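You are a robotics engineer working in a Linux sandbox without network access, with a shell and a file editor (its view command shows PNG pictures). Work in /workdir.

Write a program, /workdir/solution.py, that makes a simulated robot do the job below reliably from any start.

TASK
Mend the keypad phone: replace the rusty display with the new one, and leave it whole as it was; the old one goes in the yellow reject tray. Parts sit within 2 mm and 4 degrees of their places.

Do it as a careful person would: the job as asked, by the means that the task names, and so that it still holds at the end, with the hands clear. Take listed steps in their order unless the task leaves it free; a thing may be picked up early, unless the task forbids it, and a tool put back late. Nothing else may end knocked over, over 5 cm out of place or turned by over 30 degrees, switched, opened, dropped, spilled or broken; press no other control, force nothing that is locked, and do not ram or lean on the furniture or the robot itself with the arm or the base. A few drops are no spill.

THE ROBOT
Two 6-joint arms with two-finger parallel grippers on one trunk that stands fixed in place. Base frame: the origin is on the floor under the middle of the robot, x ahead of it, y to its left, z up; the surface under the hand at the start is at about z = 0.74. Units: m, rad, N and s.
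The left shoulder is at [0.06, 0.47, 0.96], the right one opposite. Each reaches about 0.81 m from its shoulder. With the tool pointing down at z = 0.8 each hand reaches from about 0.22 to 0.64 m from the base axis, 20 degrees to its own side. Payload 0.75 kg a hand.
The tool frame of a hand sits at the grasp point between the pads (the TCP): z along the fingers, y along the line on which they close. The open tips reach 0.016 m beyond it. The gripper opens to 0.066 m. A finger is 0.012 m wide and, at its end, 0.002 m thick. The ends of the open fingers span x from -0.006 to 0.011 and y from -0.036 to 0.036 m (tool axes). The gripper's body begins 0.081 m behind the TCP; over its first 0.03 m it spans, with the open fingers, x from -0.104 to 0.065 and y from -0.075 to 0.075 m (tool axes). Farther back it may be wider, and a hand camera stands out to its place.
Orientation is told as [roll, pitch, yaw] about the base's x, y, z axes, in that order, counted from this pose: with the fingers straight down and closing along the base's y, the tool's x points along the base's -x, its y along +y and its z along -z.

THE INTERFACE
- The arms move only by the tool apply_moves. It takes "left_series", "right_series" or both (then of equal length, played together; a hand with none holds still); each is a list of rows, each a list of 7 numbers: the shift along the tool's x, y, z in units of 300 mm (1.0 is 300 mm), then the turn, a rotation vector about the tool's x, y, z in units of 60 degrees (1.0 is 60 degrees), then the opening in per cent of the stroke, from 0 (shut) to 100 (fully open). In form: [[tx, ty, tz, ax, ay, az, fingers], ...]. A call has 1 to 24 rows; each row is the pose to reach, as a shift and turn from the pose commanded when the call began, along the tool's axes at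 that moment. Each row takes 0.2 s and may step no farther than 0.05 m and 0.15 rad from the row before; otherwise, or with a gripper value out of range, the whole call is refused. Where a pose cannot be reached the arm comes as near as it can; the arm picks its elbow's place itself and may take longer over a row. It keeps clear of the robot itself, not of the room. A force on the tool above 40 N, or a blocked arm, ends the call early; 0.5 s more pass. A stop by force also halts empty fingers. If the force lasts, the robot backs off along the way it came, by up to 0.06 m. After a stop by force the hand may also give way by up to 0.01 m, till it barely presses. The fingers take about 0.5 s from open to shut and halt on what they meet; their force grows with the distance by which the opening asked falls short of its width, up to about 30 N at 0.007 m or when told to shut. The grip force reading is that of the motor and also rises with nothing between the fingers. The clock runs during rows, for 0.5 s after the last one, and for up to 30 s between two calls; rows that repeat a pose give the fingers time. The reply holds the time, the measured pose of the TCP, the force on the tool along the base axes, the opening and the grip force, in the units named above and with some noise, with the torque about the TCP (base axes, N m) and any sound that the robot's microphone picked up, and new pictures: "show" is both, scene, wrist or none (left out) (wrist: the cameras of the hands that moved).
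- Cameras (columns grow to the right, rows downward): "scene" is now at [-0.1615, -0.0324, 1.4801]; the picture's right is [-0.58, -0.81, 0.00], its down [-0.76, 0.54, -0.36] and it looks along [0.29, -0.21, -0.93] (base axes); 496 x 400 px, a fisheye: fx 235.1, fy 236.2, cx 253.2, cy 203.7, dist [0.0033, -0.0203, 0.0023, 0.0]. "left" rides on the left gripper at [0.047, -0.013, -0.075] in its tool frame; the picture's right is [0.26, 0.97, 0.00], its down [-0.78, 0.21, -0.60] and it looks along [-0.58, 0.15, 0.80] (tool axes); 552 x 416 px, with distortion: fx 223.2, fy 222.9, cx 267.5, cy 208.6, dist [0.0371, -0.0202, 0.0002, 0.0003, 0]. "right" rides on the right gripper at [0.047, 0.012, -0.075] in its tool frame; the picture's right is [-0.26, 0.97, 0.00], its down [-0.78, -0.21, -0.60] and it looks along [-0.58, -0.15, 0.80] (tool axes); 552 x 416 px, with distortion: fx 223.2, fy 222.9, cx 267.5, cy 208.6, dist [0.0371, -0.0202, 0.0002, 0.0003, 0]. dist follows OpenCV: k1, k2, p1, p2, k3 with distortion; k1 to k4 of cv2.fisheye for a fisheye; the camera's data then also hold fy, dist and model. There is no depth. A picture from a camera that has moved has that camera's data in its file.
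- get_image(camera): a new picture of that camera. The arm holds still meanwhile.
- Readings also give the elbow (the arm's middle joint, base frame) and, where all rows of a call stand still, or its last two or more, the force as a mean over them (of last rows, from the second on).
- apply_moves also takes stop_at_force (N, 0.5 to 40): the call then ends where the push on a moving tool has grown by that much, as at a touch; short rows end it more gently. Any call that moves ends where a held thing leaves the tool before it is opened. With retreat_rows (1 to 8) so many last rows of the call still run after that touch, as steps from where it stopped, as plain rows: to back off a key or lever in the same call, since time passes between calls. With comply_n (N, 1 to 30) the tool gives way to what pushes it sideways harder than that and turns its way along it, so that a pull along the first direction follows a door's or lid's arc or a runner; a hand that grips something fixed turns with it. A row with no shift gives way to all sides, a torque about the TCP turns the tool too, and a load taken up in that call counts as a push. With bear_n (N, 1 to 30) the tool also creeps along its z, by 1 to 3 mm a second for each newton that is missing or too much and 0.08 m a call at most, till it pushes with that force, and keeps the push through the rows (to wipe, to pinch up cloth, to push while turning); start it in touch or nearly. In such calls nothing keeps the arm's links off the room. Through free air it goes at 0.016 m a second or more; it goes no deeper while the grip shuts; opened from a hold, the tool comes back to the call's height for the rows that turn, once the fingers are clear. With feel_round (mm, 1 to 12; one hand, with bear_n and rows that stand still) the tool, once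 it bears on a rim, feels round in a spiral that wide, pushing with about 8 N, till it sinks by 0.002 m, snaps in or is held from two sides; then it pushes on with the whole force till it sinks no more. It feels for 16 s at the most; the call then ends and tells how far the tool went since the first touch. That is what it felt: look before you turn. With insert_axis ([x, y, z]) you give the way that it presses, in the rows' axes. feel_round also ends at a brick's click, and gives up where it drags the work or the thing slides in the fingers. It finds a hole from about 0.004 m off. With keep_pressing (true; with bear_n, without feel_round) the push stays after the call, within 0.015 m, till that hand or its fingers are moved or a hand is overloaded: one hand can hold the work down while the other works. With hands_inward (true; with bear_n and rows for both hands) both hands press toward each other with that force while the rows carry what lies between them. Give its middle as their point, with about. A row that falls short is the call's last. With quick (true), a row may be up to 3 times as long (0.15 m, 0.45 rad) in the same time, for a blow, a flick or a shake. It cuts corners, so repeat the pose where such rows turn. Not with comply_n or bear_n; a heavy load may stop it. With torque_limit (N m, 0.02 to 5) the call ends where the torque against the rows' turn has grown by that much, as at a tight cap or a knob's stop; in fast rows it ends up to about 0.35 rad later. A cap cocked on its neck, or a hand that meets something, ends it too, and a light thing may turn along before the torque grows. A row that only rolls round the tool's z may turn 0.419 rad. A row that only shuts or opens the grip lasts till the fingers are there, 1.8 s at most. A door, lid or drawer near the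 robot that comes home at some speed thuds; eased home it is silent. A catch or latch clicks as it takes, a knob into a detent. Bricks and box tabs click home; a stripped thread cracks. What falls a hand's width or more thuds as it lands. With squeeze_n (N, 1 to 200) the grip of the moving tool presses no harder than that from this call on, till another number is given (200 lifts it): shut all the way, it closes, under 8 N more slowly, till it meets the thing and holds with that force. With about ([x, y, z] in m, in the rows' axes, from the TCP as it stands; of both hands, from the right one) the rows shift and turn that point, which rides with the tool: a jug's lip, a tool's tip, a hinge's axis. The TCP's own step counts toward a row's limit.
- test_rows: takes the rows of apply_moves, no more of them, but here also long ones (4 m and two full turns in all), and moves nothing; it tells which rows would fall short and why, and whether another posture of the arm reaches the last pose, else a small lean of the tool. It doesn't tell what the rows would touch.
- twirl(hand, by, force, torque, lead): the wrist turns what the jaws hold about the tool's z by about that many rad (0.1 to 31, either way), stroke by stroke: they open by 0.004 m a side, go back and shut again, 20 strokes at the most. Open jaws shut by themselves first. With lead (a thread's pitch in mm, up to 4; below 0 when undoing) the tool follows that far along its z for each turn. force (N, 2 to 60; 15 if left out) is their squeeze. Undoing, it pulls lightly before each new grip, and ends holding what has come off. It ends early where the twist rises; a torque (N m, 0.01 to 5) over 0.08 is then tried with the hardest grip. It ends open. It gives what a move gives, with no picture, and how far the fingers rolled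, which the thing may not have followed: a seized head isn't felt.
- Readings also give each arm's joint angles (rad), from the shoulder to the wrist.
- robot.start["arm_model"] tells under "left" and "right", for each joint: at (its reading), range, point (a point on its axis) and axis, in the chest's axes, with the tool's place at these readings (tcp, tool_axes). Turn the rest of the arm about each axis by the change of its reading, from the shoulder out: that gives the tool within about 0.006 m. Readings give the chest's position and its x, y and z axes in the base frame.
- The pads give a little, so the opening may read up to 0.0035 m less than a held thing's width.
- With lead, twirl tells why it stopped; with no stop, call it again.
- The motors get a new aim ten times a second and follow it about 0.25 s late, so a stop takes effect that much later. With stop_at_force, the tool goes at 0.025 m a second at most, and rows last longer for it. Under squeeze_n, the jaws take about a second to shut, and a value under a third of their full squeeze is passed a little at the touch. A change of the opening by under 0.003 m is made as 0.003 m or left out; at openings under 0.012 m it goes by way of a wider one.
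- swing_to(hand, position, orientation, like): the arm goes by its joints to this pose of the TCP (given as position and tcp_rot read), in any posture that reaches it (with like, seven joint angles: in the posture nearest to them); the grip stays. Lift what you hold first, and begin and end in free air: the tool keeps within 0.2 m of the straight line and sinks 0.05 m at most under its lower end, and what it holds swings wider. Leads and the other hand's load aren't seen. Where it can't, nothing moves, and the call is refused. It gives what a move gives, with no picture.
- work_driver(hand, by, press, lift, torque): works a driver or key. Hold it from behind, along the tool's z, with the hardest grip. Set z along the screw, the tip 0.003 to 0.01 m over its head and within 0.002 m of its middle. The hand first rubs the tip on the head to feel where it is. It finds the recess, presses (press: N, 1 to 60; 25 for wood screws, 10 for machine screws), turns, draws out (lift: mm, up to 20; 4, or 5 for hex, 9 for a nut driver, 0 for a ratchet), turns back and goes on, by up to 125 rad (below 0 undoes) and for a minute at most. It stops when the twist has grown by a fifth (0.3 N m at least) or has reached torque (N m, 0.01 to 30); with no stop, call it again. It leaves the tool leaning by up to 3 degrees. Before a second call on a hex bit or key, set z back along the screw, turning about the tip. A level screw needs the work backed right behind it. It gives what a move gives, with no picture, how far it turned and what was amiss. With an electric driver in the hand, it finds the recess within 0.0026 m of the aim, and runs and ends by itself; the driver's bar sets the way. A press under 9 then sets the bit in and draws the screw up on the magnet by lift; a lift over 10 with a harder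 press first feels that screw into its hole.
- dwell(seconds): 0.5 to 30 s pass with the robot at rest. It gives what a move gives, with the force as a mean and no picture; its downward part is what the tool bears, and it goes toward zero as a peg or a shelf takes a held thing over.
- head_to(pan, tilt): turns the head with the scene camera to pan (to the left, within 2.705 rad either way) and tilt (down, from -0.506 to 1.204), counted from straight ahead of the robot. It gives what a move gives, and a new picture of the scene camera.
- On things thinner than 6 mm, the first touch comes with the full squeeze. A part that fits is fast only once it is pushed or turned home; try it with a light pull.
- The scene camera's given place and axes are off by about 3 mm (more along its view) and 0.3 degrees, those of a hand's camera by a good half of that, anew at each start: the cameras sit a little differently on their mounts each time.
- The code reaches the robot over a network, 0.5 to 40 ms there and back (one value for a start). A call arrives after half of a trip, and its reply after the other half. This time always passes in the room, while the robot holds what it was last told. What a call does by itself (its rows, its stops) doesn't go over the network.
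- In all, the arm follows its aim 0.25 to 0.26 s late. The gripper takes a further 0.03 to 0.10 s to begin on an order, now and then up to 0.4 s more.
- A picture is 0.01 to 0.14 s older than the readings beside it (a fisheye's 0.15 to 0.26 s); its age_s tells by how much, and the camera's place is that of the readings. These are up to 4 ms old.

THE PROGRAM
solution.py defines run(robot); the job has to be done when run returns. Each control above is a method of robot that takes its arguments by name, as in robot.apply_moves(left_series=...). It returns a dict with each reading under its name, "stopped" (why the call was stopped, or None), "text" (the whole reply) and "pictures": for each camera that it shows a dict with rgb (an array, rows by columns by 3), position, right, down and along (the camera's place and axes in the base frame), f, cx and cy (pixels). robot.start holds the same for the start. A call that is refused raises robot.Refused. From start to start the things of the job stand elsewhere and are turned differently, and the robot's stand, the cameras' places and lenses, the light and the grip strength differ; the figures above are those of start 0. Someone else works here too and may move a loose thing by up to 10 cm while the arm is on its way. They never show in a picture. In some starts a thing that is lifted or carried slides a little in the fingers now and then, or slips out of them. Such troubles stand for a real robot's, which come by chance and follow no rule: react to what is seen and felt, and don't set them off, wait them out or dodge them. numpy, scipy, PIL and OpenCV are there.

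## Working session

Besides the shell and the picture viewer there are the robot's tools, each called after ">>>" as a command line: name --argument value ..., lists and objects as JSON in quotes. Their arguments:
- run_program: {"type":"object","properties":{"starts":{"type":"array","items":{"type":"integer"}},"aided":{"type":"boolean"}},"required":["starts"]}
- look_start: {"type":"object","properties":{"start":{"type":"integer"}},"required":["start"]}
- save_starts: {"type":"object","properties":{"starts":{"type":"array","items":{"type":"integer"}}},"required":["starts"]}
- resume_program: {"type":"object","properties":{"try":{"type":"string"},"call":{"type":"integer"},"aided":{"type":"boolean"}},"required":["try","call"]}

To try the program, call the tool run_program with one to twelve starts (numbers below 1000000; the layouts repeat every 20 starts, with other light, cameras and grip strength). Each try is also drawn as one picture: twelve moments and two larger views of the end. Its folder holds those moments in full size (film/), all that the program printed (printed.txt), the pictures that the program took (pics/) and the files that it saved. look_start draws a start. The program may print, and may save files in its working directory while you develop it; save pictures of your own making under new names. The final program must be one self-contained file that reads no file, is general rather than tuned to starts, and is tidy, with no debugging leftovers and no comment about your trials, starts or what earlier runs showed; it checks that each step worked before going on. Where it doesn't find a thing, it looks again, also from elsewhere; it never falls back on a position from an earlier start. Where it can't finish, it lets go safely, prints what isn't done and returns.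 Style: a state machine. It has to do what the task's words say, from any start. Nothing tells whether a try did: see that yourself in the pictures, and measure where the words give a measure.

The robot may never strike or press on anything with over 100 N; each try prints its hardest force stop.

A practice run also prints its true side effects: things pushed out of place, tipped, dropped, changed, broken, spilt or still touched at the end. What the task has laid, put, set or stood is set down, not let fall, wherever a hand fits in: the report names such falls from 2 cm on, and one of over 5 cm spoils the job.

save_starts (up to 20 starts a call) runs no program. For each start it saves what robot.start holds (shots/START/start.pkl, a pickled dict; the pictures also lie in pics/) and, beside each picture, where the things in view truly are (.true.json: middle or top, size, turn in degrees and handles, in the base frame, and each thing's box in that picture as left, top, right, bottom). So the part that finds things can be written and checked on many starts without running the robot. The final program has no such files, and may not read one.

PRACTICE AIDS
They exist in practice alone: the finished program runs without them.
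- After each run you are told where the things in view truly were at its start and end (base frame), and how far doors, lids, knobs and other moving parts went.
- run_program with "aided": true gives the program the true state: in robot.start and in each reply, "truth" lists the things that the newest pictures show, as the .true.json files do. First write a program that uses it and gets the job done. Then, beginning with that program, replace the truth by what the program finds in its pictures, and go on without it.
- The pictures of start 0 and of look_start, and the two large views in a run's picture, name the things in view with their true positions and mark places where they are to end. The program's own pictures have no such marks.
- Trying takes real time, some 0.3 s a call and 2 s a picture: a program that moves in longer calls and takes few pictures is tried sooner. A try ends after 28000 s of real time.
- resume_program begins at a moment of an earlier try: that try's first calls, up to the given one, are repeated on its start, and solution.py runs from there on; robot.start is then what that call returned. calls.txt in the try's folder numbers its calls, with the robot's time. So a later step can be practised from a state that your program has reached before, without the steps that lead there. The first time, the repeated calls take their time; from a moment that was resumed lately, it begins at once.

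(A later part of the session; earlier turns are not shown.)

```bash
cd /workdir; wc src/*.py; cat src/a_base.py src/b_shapes.py
```

```text
   91   419  3029 src/a_base.py
  147  1135  7371 src/b_shapes.py
  166  1192  9474 src/c_view.py
  237  1427 12070 src/d_arm.py
  204  1332 10094 src/e_things.py
  649  3409 30110 src/f_mender.py
 1494  8914 72148 total
"""Mends the keypad phone: its rusty display is swapped for the new one.

Cover, battery, chassis and board are lifted out and laid on the rails, the rusty
display goes into the reject tray, and the new display and the four parts go back in.
Every thing is located by fitting a model of its edges to the hand cameras' pictures.

Lengths are in mm and angles in rad. A pose is a 4 x 4 matrix. A thing's own frame sits
at the middle of its underside, x along the phone toward its lens, z up. A hand's frame
sits between its fingertips, with the base's axes when the fingers point down.
"""
import re
from collections import namedtuple
from itertools import chain, permutations, product

import cv2
import numpy as np
from numpy.linalg import inv, norm, solve
from scipy.ndimage import gaussian_filter1d
from scipy.spatial.transform import Rotation

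TABLE = 740.0                   # height of the table top
TABLE_EDGE = 238.0              # x from which on there is table


class Trouble(Exception):
    """A step did not work out; it may be tried again."""


# ---------------------------------------------------------------- geometry

def rigid(rotation, position):
    pose = np.eye(4)
    pose[:3, :3], pose[:3, 3] = rotation, position
    return pose


def frame(x=0.0, y=0.0, z=0.0, roll=0.0, pitch=0.0, yaw=0.0):
    return rigid(Rotation.from_euler("xyz", [roll, pitch, yaw]).as_matrix(), [x, y, z])


def from_axes(axes, position):
    """The pose with these roughly orthogonal axes, at a position given in metres."""
    u, _, v = np.linalg.svd(np.transpose(axes))
    return rigid(u @ v, 1000 * np.array(position))


def twist(vector):
    """The pose that shifts by vector[:3] and turns by the rotation vector vector[3:]."""
    return rigid(Rotation.from_rotvec(vector[3:]).as_matrix(), vector[:3])


def offset(origin, pose):
    """Shift and turn that lead from origin to pose, in origin's axes."""
    change = inv(origin) @ pose
    return np.r_[change[:3, 3], Rotation.from_matrix(change[:3, :3]).as_rotvec()]


def error(pose, goal):
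    """Shift and turn that lead from pose to goal, in the base's axes."""
    turn = Rotation.from_matrix(goal[:3, :3] @ pose[:3, :3].T)
    return np.r_[goal[:3, 3] - pose[:3, 3], turn.as_rotvec()]


def apply(pose, points):
    return np.asarray(points) @ pose[:3, :3].T + pose[:3, 3]


def heading(pose):
    return np.arctan2(pose[1, 0], pose[0, 0])


def quarters(angle):
    """The nearest whole number of quarter turns."""
    return np.round(angle / (np.pi / 2)) * np.pi / 2


def slope(pose):
    return np.arccos(np.clip(pose[2, 2], -1, 1))


def flat(pose, z):
    """The level pose at height z with the place and heading of this one."""
    return frame(pose[0, 3], pose[1, 3], z, yaw=heading(pose))


def spread(shift, tilt, turn=None, rise=None):
    """Covariance of a pose from its standard deviations."""
    rise = shift if rise is None else rise
    turn = tilt if turn is None else turn
    return np.diag(np.square([shift, shift, rise, tilt, tilt, turn]))


# ---------------------------------------------------------------- what things look like

# An edge is told by the mix of red, green and blue that is stronger on its inner side.
# At an edge of the kind ANY, any change of colour will do.
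BRIGHT, DARK, PALE, RED, NOT_RED, GREEN, BLUE, ORANGE, YELLOW, GREY, ANY = range(11)
MIXES = np.array([(.33, .34, .33), (-.33, -.34, -.33), (0, .2, .8), (1, -.5, -.5),
                  (-1, .5, .5), (-.8, 1, -.2), (-1, 0, 1), (1, 0, -1), (.5, .5, -1),
                  (-.9, -.3, .6), (0, .2, .8)], np.float32)

# Columns of a table of edge points. FACING is 1 where the point only shows if the side
# face beside it is turned to the camera, -1 where it only shows if it is not, else 0.
POINT, TANGENT, OUTWARD, COLOUR, FACING = slice(0, 3), slice(3, 6), slice(6, 9), 9, 10

# edges: the table of edge points; solids: boxes (x0, x1, y0, y1, z0, z1) that hide things
Shape = namedtuple("Shape", "edges solids")


def line(start, end, outward, colour, pace=2.0, facing=0):
    start, run = np.array(start, float), np.subtract(end, start)
    count = max(1, round(norm(run) / pace))
    points = start + np.outer((np.arange(count) + 0.5) / count, run)
    return np.c_[points, np.tile(np.r_[run / norm(run), outward, colour, facing], (count, 1))]


def ring(x, y, z, radius, colour, count=12):
    angles = (np.arange(count) + 0.5) * 2 * np.pi / count
    outward = np.c_[np.cos(angles), np.sin(angles), np.zeros(count)]
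    return np.c_[[x, y, z] + radius * outward, np.cross([0, 0, 1], outward), outward,
                 np.tile([colour, 0], (count, 1))]


def patch(x0, x1, half, z, colour, corner=1.0, sides="near far left right", **options):
    """The rim of a level rectangle that reaches from -half to half in y."""
    rims = {"near": ((x0, corner - half, z), (x0, half - corner, z), (-1, 0, 0)),
            "far": ((x1, corner - half, z), (x1, half - corner, z), (1, 0, 0)),
            "left": ((x0 + corner, half, z), (x1 - corner, half, z), (0, 1, 0)),
            "right": ((x0 + corner, -half, z), (x1 - corner, -half, z), (0, -1, 0))}
    return np.vstack([line(*rims[side], colour, **options) for side in sides.split()])


def slab(length, width, height, colour, corner, pace):
    """The outline of an upright box: the foot of its seen faces, the top of the others."""
    return np.vstack([patch(-length / 2, length / 2, width / 2, z, colour, corner,
                            pace=pace, facing=facing) for z, facing in ((0, 1), (height, -1))])


def shape(edges, solids=()):
    return Shape(np.vstack(edges), np.reshape(solids, (-1, 6)).astype(float))


# The jig with the phone's front shell and keypad in it; its frame sits on the table.
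JIG = shape(
    [slab(176, 84, 6.5, DARK, 7, 2.5),
     patch(-69.3, -58.4, 17, 29.1, ORANGE), patch(58.4, 69.3, 17, 29.1, ORANGE),
     *(ring(x, y, 6.5, 3.35, BRIGHT) for x in (-76.4, 76.4) for y in (-32.2, 32.2)),
     patch(-46.4, -6.2, 19.1, 32.9, BRIGHT, 4),
     *(ring(-26.24 + 7.01 * i, 12.03 * j, 32.9, 1.43, DARK, 4)
       for i in range(-2, 3) for j in (-1, 0, 1))],
    [(-57, 57, -24, 24, 26, 29.5), (-69, 69, -16.8, 16.8, 7, 28), (70, 96, -9, 9, 18, 38),
     (-87, 87, -41, 41, 0.3, 6.2)])
RAILS = shape(
    [slab(150, 250, 4, GREY, 10, 4)],
    [(-74, 74, -124, 124, 0.3, 3.7), (-22, -14, -113, 113, 4, 15), (14, 22, -113, 113, 4, 15)])
TRAY = shape(
    [slab(90, 110, 22, YELLOW, 10, 3)],
    [(-44, 44, -54, 54, 0.5, 3.7), (-44, -42, -54, 54, 4, 21), (42, 44, -54, 54, 4, 21),
     (-44, 44, -54, -52, 4, 21), (-44, 44, 52, 54, 4, 21)])

COVER = shape(
    [slab(116, 50, 15.5, RED, 5, 2), ring(38.4, 0, 15.5, 5.56, NOT_RED, 40)],
    [(-57.5, 57.5, -24.5, 24.5, 0, 15)])
BATTERY = shape(
    [patch(-26.5, 18.2, 17, 5.1, BLUE, sides="near left right"),
     patch(18.2, 26.5, 17, 5.1, ORANGE), patch(-22.1, -13.8, 9.2, 5.1, BRIGHT)],
    [(-26, 26, -16.5, 16.5, 0, 4.8)])
CHASSIS = shape(
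    [patch(-56, 56, 23, 5, ANY, 4), patch(-23, -8.8, 15.1, 5, BRIGHT),
     ring(38.5, 0, 9.15, 4.3, DARK, 24)[np.r_[0:5, 19:24]],
     patch(16, 28.9, 9, 7.8, DARK, 3, sides="far", pace=1)],
    [(-55.5, 55.5, -22.5, 22.5, 0.5, 4.5)])
BOARD = shape(
    [patch(-54, -3, 21, 1, GREEN, sides="near left right"),
     patch(27, 54, 21, 1, GREEN, sides="far left right"),
     patch(-1.85, 26.5, 20.2, 3, PALE), patch(-30, -13.7, 13.1, 2.4, ORANGE)],
    [(-53.5, 53.5, -20.5, 20.5, 0, 0.7), (-1.2, 26, -20, 20, 1, 2.7)])
DISPLAY = shape(
    [patch(-23.1, 23.1, 19.15, 4, PALE, facing=-1), patch(-22.1, 21.35, 17.8, 4, DARK),
     patch(-22, -5.45, 7.95, 4, ORANGE, sides="far left right", pace=1.3),
     patch(-13.45, -8.3, 5, 4.2, DARK, pace=1.3)],
    [(-22.5, 22.5, -18.5, 18.5, 0, 3.5)])

# The same parts overturned, each with its frame rolled over. Their points are sparse, so
# that the upright shape explains more edges wherever its marks show.
COVER_OVER = shape([slab(116, 50, 15.5, RED, 5, 2.7)], COVER.solids)
BATTERY_OVER = shape([slab(53, 34, 5, BLUE, 1, 2)], BATTERY.solids)
CHASSIS_OVER = shape([slab(112, 46, 5, ANY, 4, 3)], CHASSIS.solids)
BOARD_OVER = shape([patch(-54, 54, 21, 3, GREEN, pace=2.5)], [(-53.5, 53.5, -20.5, 20.5, 2, 2.7)])
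DISPLAY_OVER = shape(
    [slab(46.2, 38.3, 4, PALE, 1, 4), patch(-21.6, 21.6, 17.6, 4, DARK, pace=4)], DISPLAY.solids)


def finger_lines(width, side):
    """Tip corners of a finger, and how its near and far outlines run up from them."""
    y = side * width / 2
    return (np.array([-4.67, y + side * 3.89, 0]), np.array([-6.36, side * 11.71, 30]),
            np.array([4.67, y, 0]), np.array([11.0, side * 3.07, 30]))


def finger_hull(width, side):
    """Points whose hull covers a finger as the hand's camera sees it."""
    near, near_run, far, far_run = finger_lines(width, side)
    return [near, far, near + 1.2 * near_run, far + 2.5 * far_run,
            near + (-15, side * 45, 58), near + (-12, side * 110, 58), far + (30, side * 90, 55)]


def hand_points(width):
    """Points on the fingers and the gripper's body that may bump into things."""
    points = [(x, y, 97) for x in (-65, 20, 104) for y in (-75, 0, 75)]
    for side, z in product((-1, 1), (0, 6, 12, 20, 28, 36, 45, 55)):
        near, near_run, far, far_run = finger_lines(width, side)
        near, far = near + z / 30 * near_run, far + z / 30 * far_run
        points += product((near[0], 0, far[0]), (near[1], side * width / 2), (z,))
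    return np.array(points)


def way_in(grasp):
    """The direction from which fingers come to this grasp: square to the part, and between them."""
    return grasp[:3, :3] @ (grasp[2, :3] * (1, 0, 1))


def relief(solids, pose, points):
    """How far each point is over the boxes of a level thing; infinite beside them."""
    local = apply(inv(pose), points)[..., None, :]
    over = np.all((local[..., :2] > solids[:, 0:4:2] - 1) & (local[..., :2] < solids[:, 1:4:2] + 1), -1)
    return np.where(over, local[..., 2] - solids[:, 5], np.inf).min(axis=-1)


def fingers(width):
    edges = []
    for side in (-1, 1):
        near, near_run, far, far_run = finger_lines(width, side)
        edges += [line(far - (1.2, 0, 0), far - (8.2, 0, 0), (0, -side, -1), DARK, 0.9),
                  line(near + 0.08 * near_run, near + near_run, (-1, 0, 0), DARK, 1.5),
                  line(far + 0.08 * far_run, far + far_run, (1, -side, 0), DARK, 1.5)]
    return shape(edges)
```

```bash
cd /workdir; cat src/c_view.py src/d_arm.py
```

```text
# ---------------------------------------------------------------- seeing

# score: the share of the edge points in view that were found; count: how many were in view;
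# firm: the same share for the body's ends or its sides, whichever did worse
Fit = namedtuple("Fit", "body pose cov score count firm")


class View:
    """One picture and the pose of the camera that took it."""

    def __init__(self, picture, pose):
        self.picture, self.pose = picture, pose
        rgb = picture["rgb"].astype(np.float32)
        self.rgb = rgb * (150 / max(np.percentile(rgb, 75), 40))
        self.hidden = np.zeros(rgb.shape[:2], np.uint8)

    def project(self, points):
        """Pixel coordinates of points in the base frame."""
        picture, k = self.picture, self.picture["dist"]
        local = apply(inv(self.pose), points)
        xy = local[..., :2] / np.maximum(local[..., 2:], 1.0)
        r2 = np.sum(xy ** 2, axis=-1, keepdims=True) + 1e-12
        if picture["model"] == "fisheye":
            angle = np.arctan(np.sqrt(r2))
            xy = xy * angle * np.polyval([*k[::-1], 1], angle ** 2) / np.sqrt(r2)
        else:
            r2, skew = np.minimum(r2, 3.0), np.array([k[3], k[2]])
            gain = np.polyval([k[4], k[1], k[0], 1], r2) + 2 * (xy @ skew)[..., None]
            xy = xy * gain + r2 * skew
        return xy * [picture["f"], picture["fy"]] + [picture["cx"], picture["cy"]]

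    def hide(self, points):
        """Marks what lies behind the hull of these points as hidden."""
        hull = cv2.convexHull(np.clip(self.project(points), -3000, 3000).astype(np.int32))
        cv2.fillConvexPoly(self.hidden, hull, 1)
        cv2.polylines(self.hidden, [hull], True, 1, 9)

    def shows(self, pixels):
        rows, columns = self.hidden.shape
        inside = np.all((pixels > 3) & (pixels < [columns - 4, rows - 4]), axis=-1)
        u, v = np.moveaxis(np.clip(pixels, 0, [columns - 1, rows - 1]).astype(int), -1, 0)
        return inside & (self.hidden[v, u] == 0)

    def sample(self, pixels, blur=0.0):
        rgb = cv2.GaussianBlur(self.rgb, (0, 0), blur) if blur else self.rgb
        return cv2.remap(rgb, pixels.astype(np.float32), None, cv2.INTER_LINEAR,
                         borderMode=cv2.BORDER_REPLICATE)

    def visible(self, body, pose, blockers=()):
        """The edge points of a body that should show; blockers are (solids, pose) pairs."""
        edges, eye = body.edges, self.pose[:3, 3]
        points = apply(pose, edges[:, POINT])
        toward = np.sum(edges[:, OUTWARD] * (apply(inv(pose), eye) - edges[:, POINT]), axis=1)
        keep = self.shows(self.project(points)) & (toward * edges[:, FACING] >= 0)
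        for solids, place in [(body.solids, pose), *blockers]:
            local = apply(inv(place), points)
            ray = apply(inv(place), eye) - local + 1e-9
            for box in solids:
                ends = np.array([(box[0::2] - local) / ray, (box[1::2] - local) / ray])
                enter, leave = ends.min(axis=0).max(axis=1), ends.max(axis=0).min(axis=1)
                keep &= ~((enter < leave) & (leave > 0) & (enter < 1))
        return edges[keep]

    def seek(self, edges, pose, reach):
        """Seeks each edge point across its edge: where it is, the normal, and a weight."""
        pixels = self.project(apply(pose, edges[:, POINT]))
        along, out = (self.project(apply(pose, edges[:, POINT] + 0.1 * edges[:, way])) - pixels
                      for way in (TANGENT, OUTWARD))
        along /= norm(along, axis=1, keepdims=True) + 1e-9
        normal = along[:, ::-1] * [1, -1]
        normal *= np.sign(np.sum(normal * out, axis=1, keepdims=True))
        steps = np.arange(-reach - 2, reach + 2.01, 0.5)
        across = pixels[:, None] + normal[:, None] * steps[:, None]
        profile = np.mean([self.sample(across + k * along[:, None]) for k in (-1.2, 0, 1.2)], 0)
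        fall = -2 * gaussian_filter1d(profile, 1.4, axis=1, order=1, mode="nearest")
        fall = np.where(edges[:, [COLOUR]] == ANY, norm(fall, axis=2) / np.sqrt(3),
                        np.einsum("nsc,nc->ns", fall, MIXES[edges[:, COLOUR].astype(int)]))
        before, here, after = fall[:, :-2], fall[:, 1:-1], fall[:, 2:]
        steps = steps[1:-1]
        peaks = (here >= before) & (here > after) & (here > 2.5) & (np.abs(steps) <= reach)
        merit = peaks * np.sqrt(np.abs(here)) * np.exp(-0.5 * (steps / (0.8 * reach)) ** 2)
        best = np.arange(len(edges)), merit.argmax(axis=1)
        bend = np.minimum(before[best] - 2 * here[best] + after[best], -1e-6)
        shift = steps[best[1]] + 0.5 * np.clip(0.5 * (before - after)[best] / bend, -0.5, 0.5)
        weight = (merit[best] > 0) * np.clip(here[best] / 12, 0.2, 1)
        return pixels + normal * shift[:, None], normal, weight

    def fit(self, body, guess, cov, blockers=(), reach=8.0):
        """The body's most likely pose, given a guess and its covariance (own axes)."""
        change, prior = np.zeros(6), inv(cov)
        probes = np.diag([1e-3] * 3 + [1e-5] * 3)
        for reach in np.geomspace(reach, 2, 3 + int(reach / 3)):
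            edges = self.visible(body, guess @ twist(change), blockers)
            if len(edges) < 15:
                return Fit(body, guess, cov, 0.0, len(edges), 0.0)
            found, normal, weight = self.seek(edges, guess @ twist(change), reach)

            def misses(vector):
                pixels = self.project(apply(guess @ twist(vector), edges[:, POINT]))
                return np.sum((pixels - found) * normal, axis=1)

            miss = misses(change)
            jacobian = np.transpose([(misses(change + p) - miss) / p.sum() for p in probes])
            for scale in np.maximum(reach / np.arange(2, 6), 0.5):
                trust = weight / (1 + (miss / scale) ** 2) ** 2 / max(reach / 3, 1) ** 2
                information = jacobian.T @ (jacobian * trust[:, None]) + prior
                change = change - solve(information, jacobian.T @ (trust * miss) + prior @ change)
                miss = misses(change)
        hits, sides = (np.abs(miss) < 1) & (weight > 0), np.abs(edges[:, OUTWARD][:, :2])
        return Fit(body, guess @ twist(change), inv(information), hits.mean(), len(edges),
                   np.min(hits @ sides / (sides.sum(axis=0) + 5)))

    def laid_on(self, plane, size, cell):
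        """The picture laid on a grid in this pose's x-y plane: colours, and where they hold."""
        steps = cell * np.arange(-size, size + 1)
        grid = np.stack(np.meshgrid(steps, steps, [0], indexing="ij"), axis=-1)[:, :, 0]
        pixels = self.project(apply(plane, grid))
        per_cell = cell * self.picture["f"] / norm((self.pose - plane)[:3, 3])
        return self.sample(pixels, 0.4 * per_cell), self.shows(pixels)

    def sweep(self, body, floor, tilt, radius, cell, swing, count):
        """Tries a tilted body at all places and headings on a floor; gives the best poses."""
        edges = body.edges[body.edges[:, FACING] <= 0]
        edges = edges[::1 + len(edges) // 80]
        points = apply(tilt, [edges[:, POINT] + step for step in
                              (0, 0.1 * edges[:, TANGENT], 0.1 * edges[:, OUTWARD])])
        raised = frame(z=np.median(points[0, :, 2]))
        eye = apply(inv(floor @ raised), self.pose[:3, 3])
        extent = norm(edges[:, :2], axis=1).max()
        inner, margin = int(radius / cell), int(1.2 * extent / cell) + 2
        rgb, valid = self.laid_on(floor @ raised, inner + margin, cell)
        answers = {}
        for colour in set(edges[:, COLOUR]):
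            fall = -np.array(np.gradient(rgb @ MIXES[int(colour)]))
            fall *= valid / (norm(fall, axis=0) + 3)
            for way in range(16):
                match = fall[0] * np.cos(way * np.pi / 8) + fall[1] * np.sin(way * np.pi / 8)
                match = np.maximum(match, -match * (colour == ANY)).astype(np.float32) ** 3
                answers[colour, way] = match + cv2.dilate(match, np.ones((3, 3), np.uint8))
        pace = min(1.5 * cell / extent, 0.15)
        yaws = pace * np.arange(-int(swing / pace), int(swing / pace) + 1)
        size = 2 * inner + 1
        scores = np.zeros((len(yaws), size, size), np.float32)
        for score, yaw in zip(scores, yaws):
            rays = apply(inv(raised) @ frame(yaw=yaw), points) - eye
            spots, along, out = eye[:2] - rays[..., :2] * eye[2] / rays[..., 2:]
            normal = (along - spots)[:, ::-1] * [1, -1]
            normal *= np.sign(np.sum(normal * (out - spots), axis=1, keepdims=True))
            ways = np.rint(np.arctan2(normal[:, 1], normal[:, 0]) * 8 / np.pi).astype(int) % 16
            cells = np.clip(np.rint(spots / cell).astype(int) + margin, 0, 2 * margin)
            for (i, j), colour, way in zip(cells, edges[:, COLOUR], ways):
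                score += answers[colour, way][i:i + size, j:j + size]
        found, near = [], int(0.3 * extent / cell) + 1
        for _ in range(count):
            k, i, j = np.unravel_index(scores.argmax(), scores.shape)
            pose = floor @ frame(cell * (i - inner), cell * (j - inner), yaw=yaws[k]) @ tilt
            found.append((scores[k, i, j] / len(edges), body, pose))
            alike = np.cos(yaws - yaws[k]) > 0
            scores[alike, max(i - near, 0):i + near + 1, max(j - near, 0):j + near + 1] = 0
        return found


def camera_pose(picture):
    return from_axes([picture["right"], picture["down"], picture["along"]], picture["position"])


# ---------------------------------------------------------------- the arms

DOWN = np.diag([-1.0, 1.0, -1.0])               # the tool's axes at zero roll, pitch and yaw
TIPS = rigid(DOWN, (3.4, 0, 16))                # the hand's frame in the tool's
STROKE = 66.0
JOINTS = [0, 1, 3, 4, 5, 6]                     # the readings that belong to real joints
REACH = 588.0                                   # from shoulder to wrist, elbow still bent

# A joint comes to rest at its aim plus its sag, less its friction in the way that it moved.
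SAG = np.array([0, 42.5, 27, 0, 0, 0]) / 1e6                    # per mm of the hand's lever
FRICTION = np.array([2.6, 4.6, 3.2, 2.8, 3.4, 3]) / 1000        # without any load
SCATTER = np.array([1, 1.5, 1.5, 2, 1.5, 2]) / 1000             # of a joint that turns back
STIFFNESS = np.array([115, 262, 235, 70, 90, 12]) * 1000.0      # N mm per rad
# Errors of a pose that count alike when the hand is steered.
ALIKE = np.array([0.25, 0.25, 0.4, 0.012, 0.012, 0.01])
CUBE = np.array(list(product(np.linspace(-1, 1, 17), repeat=3)))


class Arm:
    """One arm: its kinematics, moves that allow for sag and friction, and its camera."""

    def __init__(self, robot, side, sounds):
        self.robot, self.side, self.sounds = robot, side, sounds
        self.sign = 1 if side == "left" else -1
        self.waiting = frame(350, 170 * self.sign, 890)         # before it meets the other hand
        start, model = robot.start, robot.start["arm_model"][side]
        chest = from_axes(start["chest axes"], start["chest position"])
        axes = np.array(model["axis"])[JOINTS] @ chest[:3, :3].T
        self.axes = axes / norm(axes, axis=1, keepdims=True)
        self.points = apply(chest, 1000 * np.array(model["point"])[JOINTS])
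        self.zero = np.array(model["at"])[JOINTS]
        self.limits = np.array(model["range"])[JOINTS]
        self.rest = chest @ from_axes(model["tool_axes"], model["tcp"]) @ TIPS
        self.trim = np.zeros(6)                 # true joint angles less the readings
        self.squared = False                    # whether the trim of the heading is known
        self.bias = np.zeros(6)                 # sag that the last moves showed beyond the usual
        self.way = np.zeros(6)                  # in which each joint last moved
        self.opening = STROKE
        self.read(start)
        self.aim = self.joints - self.give(self.joints)[0]
        self.told_mount = inv(self.pose) @ camera_pose(start["pictures"][side])
        self.mount, self.mount_cov = self.told_mount, spread(2.5, 0.004)

    def forward(self, joints):
        """The hand's pose at these joint angles, and its Jacobian."""
        pose, axes, points = np.eye(4), [], []
        turns = Rotation.from_rotvec(self.axes * (joints - self.zero)[:, None]).as_matrix()
        for turn, axis, point in zip(turns, self.axes, self.points):
            axes.append(pose[:3, :3] @ axis)
            points.append(apply(pose, point))
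            pose = pose @ rigid(turn, point - turn @ point)
        pose = pose @ self.rest
        return pose, np.vstack([np.cross(axes, pose[:3, 3] - points).T, np.transpose(axes)])

    def inverse(self, goal, joints):
        scale = np.array([1, 1, 1, 200, 200, 200])
        for _ in range(40):
            pose, jacobian = self.forward(joints)
            jacobian, miss = jacobian * scale[:, None], error(pose, goal) * scale
            if norm(miss) < 1e-3:
                break
            change = solve(jacobian.T @ jacobian + np.eye(6), jacobian.T @ miss)
            joints = joints + change / max(1, np.abs(change).max() / 0.4)
        return joints

    def give(self, joints):
        """The joints' sag and friction in this posture."""
        sag = -SAG * self.forward(joints)[1][2]
        return sag, FRICTION + 0.48 * np.abs(sag)

    def wrist(self, pose):
        return apply(pose @ inv(self.rest), self.points[4])

    def bearings(self, pose):
        """The heading of the arm's plane, and how far the hand is turned out of it."""
        plane = np.arctan2(*(self.wrist(pose) - self.points[0])[1::-1])
        return np.array([plane, (heading(pose) - plane + np.pi) % (2 * np.pi) - np.pi])

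    def reaches(self, pose):
        return 250 < norm(self.wrist(pose) - self.points[1]) < REACH \
            and abs(self.bearings(pose)[1]) < 2.7

    def distance(self, pose):
        return norm(pose[:2, 3] - self.points[0, :2])

    @property
    def pose(self):
        return self.forward(self.joints + self.trim)[0]

    def read(self, reply):
        def own(name):
            return np.array(reply[f"{self.side}_{name}"])

        turn = Rotation.from_euler("xyz", own("tcp_rot")).as_matrix() @ DOWN
        self.angles = own("joint angles")
        self.joints = self.inverse(rigid(turn, 1000 * own("position")) @ TIPS, self.angles[JOINTS])
        self.width, self.force = 1000 * own("width"), own("force")
        heard = "".join(re.findall("heard:.*", reply.get("text", "")))
        self.sounds += re.findall("snap|pop", heard)

    def picture(self):
        picture = self.robot.get_image(camera=self.side)["pictures"][self.side]
        self.joints = self.inverse(camera_pose(picture) @ inv(self.told_mount), self.joints)
        return View(picture, self.pose @ self.mount)

    def view(self):
        """A new picture, with the fingers marked as hiding what is behind them."""
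        view = self.picture()
        for side in (-1, 1):
            view.hide(apply(self.pose, finger_hull(self.width, side)))
        return view

    def find_fingers(self):
        """Learns how the camera sits on the hand from where it sees the open fingers."""
        view = self.picture()
        fits = [view.fit(fingers(self.width), self.pose @ frame(*shift), self.mount_cov)
                for shift in product((-2, 0, 2), (-2, 0, 2), (0,))]
        best = max(fits, key=lambda fit: fit.score)
        if best.score > 0.6:
            self.mount = inv(best.pose) @ view.pose
        return best.score > 0.6

    def retrim(self, change, seen):
        """Trims the joints so that the hand's pose changes so, but not its place on the table.

        Gives the pose that a thing just seen has then.
        """
        hand = self.pose
        true = change @ hand
        true[:2, 3] = hand[:2, 3]
        self.trim = self.inverse(true, self.joints + self.trim) - self.joints
        return true @ inv(hand) @ seen

    def level(self, seen, height):
        """Trims the joints by a thing known to lie level at this height."""
        return self.retrim(flat(seen, height) @ inv(seen), seen)

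    def square(self, run, before, seen):
        """Trims the hand's heading by how a thing seemed to drift while the hand went this run."""
        self.squared = True
        yaw = np.cross(run, (seen - before)[:3, 3])[2] / norm(run) ** 2
        return self.retrim(frame(yaw=yaw if abs(yaw) < 0.2 else 0), seen)

    def swing(self, goal):
        """A move through free air that also makes the motors' aims known again."""
        joints = self.inverse(goal, self.joints + self.trim) - self.trim
        aim, like = joints - self.give(joints)[0], self.angles.copy()
        like[JOINTS] = aim
        tool = self.forward(aim)[0] @ inv(TIPS)
        self.read(self.robot.swing_to(
            hand=self.side, position=(tool[:3, 3] / 1000).tolist(), like=like.tolist(),
            orientation=Rotation.from_matrix(tool[:3, :3] @ DOWN).as_euler("xyz").tolist()))
        self.aim, self.bias, self.way = aim, np.zeros(6), np.zeros(6)

    def send(self, aims):
        """Gives the motors these aims, one a row."""
        for first in range(0, len(aims), 24):
            origin = self.forward(self.aim)[0] @ inv(TIPS)
            rows = [offset(origin, self.forward(aim)[0] @ inv(TIPS)) / np.repeat([300, np.pi / 3], 3)
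                    for aim in aims[first:first + 24]]
            series = [[*row.tolist(), float(100 * self.opening / STROKE)] for row in rows]
            reply = self.robot.apply_moves(**{f"{self.side}_series": series})
            self.read(reply)
            self.aim = aims[first:first + 24][-1]
            if reply["stopped"]:
                self.aim = self.joints
                raise Trouble(f"the {self.side} arm stopped: {reply['stopped']}")

    def drive(self, path):
        """Leads the joints' readings along a path; learns from where they end."""
        at, aims, moved = self.joints, [], np.zeros(6, bool)
        self.bias = 0.4 * self.bias
        for joints in path:
            moves = np.abs(joints - at) > 3e-4
            self.way = np.where(moves, np.sign(joints - at), self.way)
            moved |= moves
            sag, friction = self.give(joints)
            lead = self.way * friction * np.where(moved, 1, 0.3) - sag - self.bias
            if not aims:
                aims.append(at + lead - 0.15 * self.way * friction)
            at = np.where(moves, joints, at)
            aims.append(at + lead)
        self.send(aims + aims[-1:])
        self.bias += 0.7 * moved * np.clip(self.joints - at, -0.008, 0.008)

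    def move(self, *goals, pace=20.0):
        """Straight moves from goal to goal, pace mm a row."""
        joints, path = self.joints + self.trim, []
        for start, goal in zip((self.pose, *goals), goals):
            shift, yaw = (goal - start)[:3, 3], np.sum(self.bearings(goal) - self.bearings(start))
            tilt = offset(frame(yaw=yaw) @ start, goal) * [0, 0, 0, 1, 1, 1]
            count = int(max(norm(shift) / pace, (abs(yaw) + norm(tilt)) / 0.08)) + 1
            for share in np.arange(1, count + 1) / count:
                pose = frame(yaw=share * yaw) @ start @ twist(share * tilt)
                pose[:3, 3] = start[:3, 3] + share * shift
                stretch = self.wrist(pose) - self.points[1]
                excess = max(norm(stretch) - REACH - 2, 0)
                pose[:3, 3] -= excess * stretch / norm(stretch)
                joints = self.inverse(pose, joints)
                path.append(joints - self.trim)
        if excess > 20 or np.any((path < self.limits[:, 0]) | (path > self.limits[:, 1])):
            raise Trouble(f"the {self.side} arm does not reach that far")
        self.drive(path)

    def steer(self, goal):
        """A small step. The aim is only shifted, as its turns come out too coarse."""
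        pose, jacobian = self.forward(self.joints + self.trim)
        aim, aim_jacobian = self.forward(self.aim)
        sag, friction = self.give(self.joints)
        shift, before = np.zeros(3), self.joints
        for size in (10, 2.5, 0.5):
            shifts = shift + size * CUBE
            rest = self.aim + shifts @ inv(aim_jacobian)[:, :3].T + sag + self.bias
            moves = np.clip(before, rest - friction, rest + friction) - before
            cost = norm((moves @ jacobian.T - error(pose, goal)) / ALIKE, axis=1) ** 2
            cost += (moves * self.way < 0) @ norm(jacobian * SCATTER / ALIKE[:, None], axis=0) ** 2
            best = np.argmin(cost + 0.05 * norm(shifts, axis=1) ** 2)
            shift = shifts[best]
        self.send([self.inverse(frame(*shift) @ aim, self.aim)] * 2)
        moved = np.abs(self.joints - before) > 4e-4
        self.way = np.where(moved, np.sign(self.joints - before), self.way)
        slack = self.joints - self.aim - sag - self.bias
        expected = np.where(moved, -self.way * friction, np.clip(slack, -friction, friction))
        self.bias += 0.6 * np.clip(slack - expected, -0.005, 0.005)

    def push(self, force, rows=2):
        """Bears with this upward force (N) on whatever holds the hand back."""
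        load = force * self.forward(self.joints + self.trim)[1][2] / STIFFNESS
        sag, friction = self.give(self.joints)
        self.bias, self.way = np.zeros(6), np.sign(load)
        self.send([self.joints - sag + load + np.clip(3 * load, -friction, friction)] * rows)

    def set_opening(self, opening):
        """Sets the fingers, with the joints bearing on nothing."""
        self.opening = min(opening, STROKE)
        self.push(0, rows=4)
```

```bash
cd /workdir; cat src/e_things.py
```

```text
# ---------------------------------------------------------------- things

KEPT, FOUND, SURE = 0.6, 0.7, 0.8   # scores for following a thing, finding it, and trusting it
LEVEL = np.eye(4)


class Thing:
    """Something whose pose is followed from picture to picture."""

    swing = np.pi / 2           # how far it may be turned from a guess and still look different
    doubt = spread(4, 0.05)     # of a pose that a sweep suggests

    def __init__(self, name, body):
        self.name, self.body = name, body
        self.extent = extent = norm(body.edges[:, :2], axis=1).max()
        self.cell = extent / 25
        self.stance = frame(-min(0.45 * extent, 25), 0, min(20 + extent, 100))   # to look from
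        self.pose = self.cov = self.sighting = None
        self.score = 0.0

    @property
    def lost(self):
        return self.score < KEPT

    @property
    def plain(self):
        """Whether it was seen so well that no other attitude has to be tried."""
        return self.score > SURE

    def rank(self, view, fits):
        """The fits that may be the thing, the one that explains most edges first."""
        return sorted(fits, key=lambda fit: fit.count * (0.6 - fit.score))

    def take(self, view, fits):
        """Takes the best of these fits if it is good enough."""
        for fit in self.rank(view, [fit for fit in fits if fit.count >= 25 and fit.score >= KEPT]):
            self.body, self.pose, self.cov, self.score = fit[:4]
            self.sighting = inv(view.pose) @ fit.pose
            return True
        self.score = 0.0
        return False

    def attitudes(self, guess):
        """How it may lie near a guess: groups of (body, floor, tilt), the likeliest first."""
        return [[(self.body, flat(guess, TABLE), LEVEL)]]

    def hints(self, view, group, radius, cell, count):
        """The likeliest bodies and poses for a group of attitudes, best first."""
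        hits = [hit for attitude in group
                for hit in view.sweep(*attitude, radius, cell, self.swing, count)]
        return [hit[1:] for hit in sorted(hits, key=lambda hit: -hit[0])]

    def search(self, view, guess, blockers, radius=60, attitudes=None):
        """Finds the thing anywhere round a guess."""
        fits = [view.fit(self.body, guess, self.doubt, blockers, 10)]
        for group in attitudes or self.attitudes(guess):
            fits += [view.fit(body, pose, self.doubt, blockers, 10)
                     for body, pose in self.hints(view, group, radius, self.cell, 2)[:16]]
            good = [fit for fit in fits if fit.score > FOUND and fit.count > 45 and fit.firm > 0.45]
            if self.take(view, good) and self.plain:
                break
        return not self.lost

    def track(self, view, blockers):
        """Finds the thing close to where it should be; one that is out of sight stays put."""
        if len(view.visible(self.body, self.pose, blockers)) < 30:
            return True
        moved = offset(self.sighting, inv(view.pose) @ self.pose)
        way = min(norm(moved[:3]) + 200 * norm(moved[3:]), 100)
        cov = self.cov + spread(0.15 + 0.03 * way, 0.002 + 0.0002 * way)
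        fits = [view.fit(self.body, self.pose, cov, blockers, 3 + 0.07 * way)]
        if fits[0].score < SURE:
            others = [view.fit(self.body, self.pose @ frame(x, y, yaw=yaw), cov + spread(2, 0.04),
                               blockers)
                      for x, y, yaw in [(0, 0, 0), (4, 0, 0), (-4, 0, 0), (0, 3, 0), (0, -3, 0),
                                        (0, 0, 0.07), (0, 0, -0.07)]]
            fits += [fit for fit in others if fit.score > fits[0].score + 0.08]
        return self.take(view, fits)


class Part(Thing):
    """A part of the phone.

    faces: its shapes upright and overturned; size: length, width and height; seat: its x and
    z in the jig's frame; hold: x and z of the fingertips in its own frame; play: how much
    wider the fingers come over it; guide: how far over its seat it meets its first guide;
    slot: its x and y on the rails; snaps: whether it has to be pressed home.
    """

    swing = np.pi
    doubt = spread(4, 0.2, 0.05)

    def __init__(self, name, faces, size, seat, hold, play, guide=4, slot=None, snaps=False):
        super().__init__(name, faces[0])
        self.faces, self.size, self.hold, self.play = faces, np.array(size), hold, play
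        self.guide, self.snaps = guide, snaps
        self.clear = TABLE + seat[1] + guide + 17       # the height at which it is carried
        self.seat, self.slot = frame(seat[0], 0, seat[1]), slot and frame(*slot, 15)
        self.corners = np.array(list(product((-0.5, 0.5), (-0.5, 0.5), (0,)))) * size
        self.short = size[0] + play < STROKE            # the fingers can span its length
        self.handled = False                            # until then it lies level and upright

    @property
    def overturned(self):
        return self.body is self.faces[1]

    @property
    def plain(self):
        return self.score > 0.9 and not self.overturned

    def take(self, view, fits):
        """An overturned part looks the same both ways round; it keeps the heading that it had."""
        before = LEVEL if self.lost or not self.overturned else self.pose
        if super().take(view, fits) and self.overturned and self.pose[:3, 0] @ before[:3, 0] < 0:
            self.pose, self.sighting = (pose @ frame(yaw=np.pi) for pose in (self.pose, self.sighting))
            self.cov = self.cov * np.outer(*[(-1, -1, 1, -1, -1, 1)] * 2)
        return not self.lost

    def roll_over(self):
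        """Makes its other face the one that is followed."""
        self.body = self.faces[not self.overturned]
        self.pose = self.pose @ frame(z=self.size[2], roll=np.pi)

    def attitudes(self, guess):
        faces = self.faces if self.handled else self.faces[:1]
        angles = (-1.25, -0.85, -0.45, 0.45, 0.85, 1.25)
        tilts = [frame(roll=angle) for angle in angles]
        tilts += [frame(pitch=angle) for angle in (angles if self.short else (-0.22, 0.22))]
        level = [(z, LEVEL) for z in (0, 15, self.seat[2, 3])]
        leaning = [(3 + apply(tilt, self.corners)[:, 2].max(), tilt) for tilt in tilts]
        return [[(body, flat(guess, TABLE + z), tilt) for z, tilt in group for body in faces]
                for group in (level, leaning)[:len(faces)]]

    def edges_to_push(self):
        """Level directions to push it in, each with points at the top of the side to push on."""
        axes = self.pose[:3, :3].T * self.size[:, None] / 2
        middle, upright = apply(self.pose, (0, 0, self.size[2] / 2)), np.abs(self.pose[2, :3]).argmax()
        top = axes[upright] * np.sign(axes[upright, 2])
        for (along, across), sign in product(permutations({0, 1, 2} - {upright}), (-1, 1)):
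            way = sign * axes[along] * (1, 1, 0)
            points = middle + top - sign * axes[along] + np.outer((0, -0.5, 0.5), axes[across])
            if upright == 2:
                points[:, 2] += 0.4 - relief(self.body.solids, self.pose, points)
            yield way / norm(way), points

    def misfit(self, seat):
        """How far its corners are off this seat at most, sideways and upward."""
        shifts = apply(inv(seat) @ self.pose, self.corners) - self.corners
        return np.abs(shifts[:, :2]).max(), shifts[:, 2].max()

    def grasp(self, lean, x=None, z=None, roll=0.0, yaw=0.0):
        """The hand's pose in the part's frame, its wrist leaning back by so much."""
        x, z = self.hold if x is None else (x, z)
        middle = frame(yaw=yaw) @ frame(x, 0, self.size[2] / 2, roll)
        z += 4.7 * abs(np.sin(lean)) - self.span(middle) / 2 * abs(np.tan(roll))
        return middle @ frame(z=z - self.size[2] / 2, pitch=-lean)

    def span(self, grasp):
        """Its width between the fingers."""
        return np.abs(grasp[:3, 1]) @ self.size

    def bite(self, grasp):
        """How far the fingertips reach past the top edges of its sides."""
        across = np.r_[np.abs(grasp[:2, 1]).round(), 0]
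        edges = grasp[:3, 3] * ((1, 1, 0) - across) + np.outer((-1, 1), across * (self.size / 2 - 0.6))
        edges[:, 2] = 0.4 - np.minimum(relief(self.body.solids, LEVEL, edges), 0)
        return apply(inv(grasp), edges)[:, 2].min() + 4.7 * abs(grasp[2, 0])

    def makeshifts(self, pose):
        """Grasps all round it, each off its middle so that another hand has room beside."""
        places = (-9, 9) if self.short else (-10, 6, 18, -28, 32, -46, 46)
        for yaw in np.arange(0, 4, 1 if self.short else 2) * np.pi / 2:
            tilt = np.arcsin((pose @ frame(yaw=yaw))[2, 1])
            rolls = {np.clip(-share * tilt, -0.4, 0.4).round(1) for share in (0, 0.5, 1)}
            for lean, x, roll in product((0, -0.25, 0.25, -0.5, 0.5), places, rolls):
                yield self.grasp(lean, x, max(self.size[2] - 10, -1.5), roll, yaw)


class Display(Part):
    def __init__(self, name, rusty):
        super().__init__(name, (DISPLAY, DISPLAY_OVER), (46, 38, 4), (21, 29), (0, 1.9), 7)
        self.rusty = rusty

    def marks(self, view, pose):
        """Whether the face in this pose shows the orange lead, and whether it shows rust."""
        grid = np.stack(np.meshgrid(np.arange(-20, 21), np.arange(-14, 15), [4]), axis=-1)[:, :, 0]
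        red, green, blue = np.moveaxis(view.sample(view.project(apply(pose, grid))), -1, 0)
        tint = (red - green) / (red + green + blue + 30)
        return np.mean(red > 1.6 * blue + 25) > 0.04, np.std(tint[:, 18:39]) > 0.02

    def rank(self, view, fits):
        """Leaves out the fits of the wrong face, and those on the other display's back."""
        kept, others = [], []
        for fit in super().rank(view, fits):
            lead, rust = self.marks(view, fit.pose)
            if lead != (fit.body is DISPLAY):
                continue
            if lead and rust != self.rusty:
                others.append(fit.pose)
            elif all(norm((fit.pose - pose)[:3, 3]) > 20 for pose in others):
                kept.append(fit)
        return kept
```

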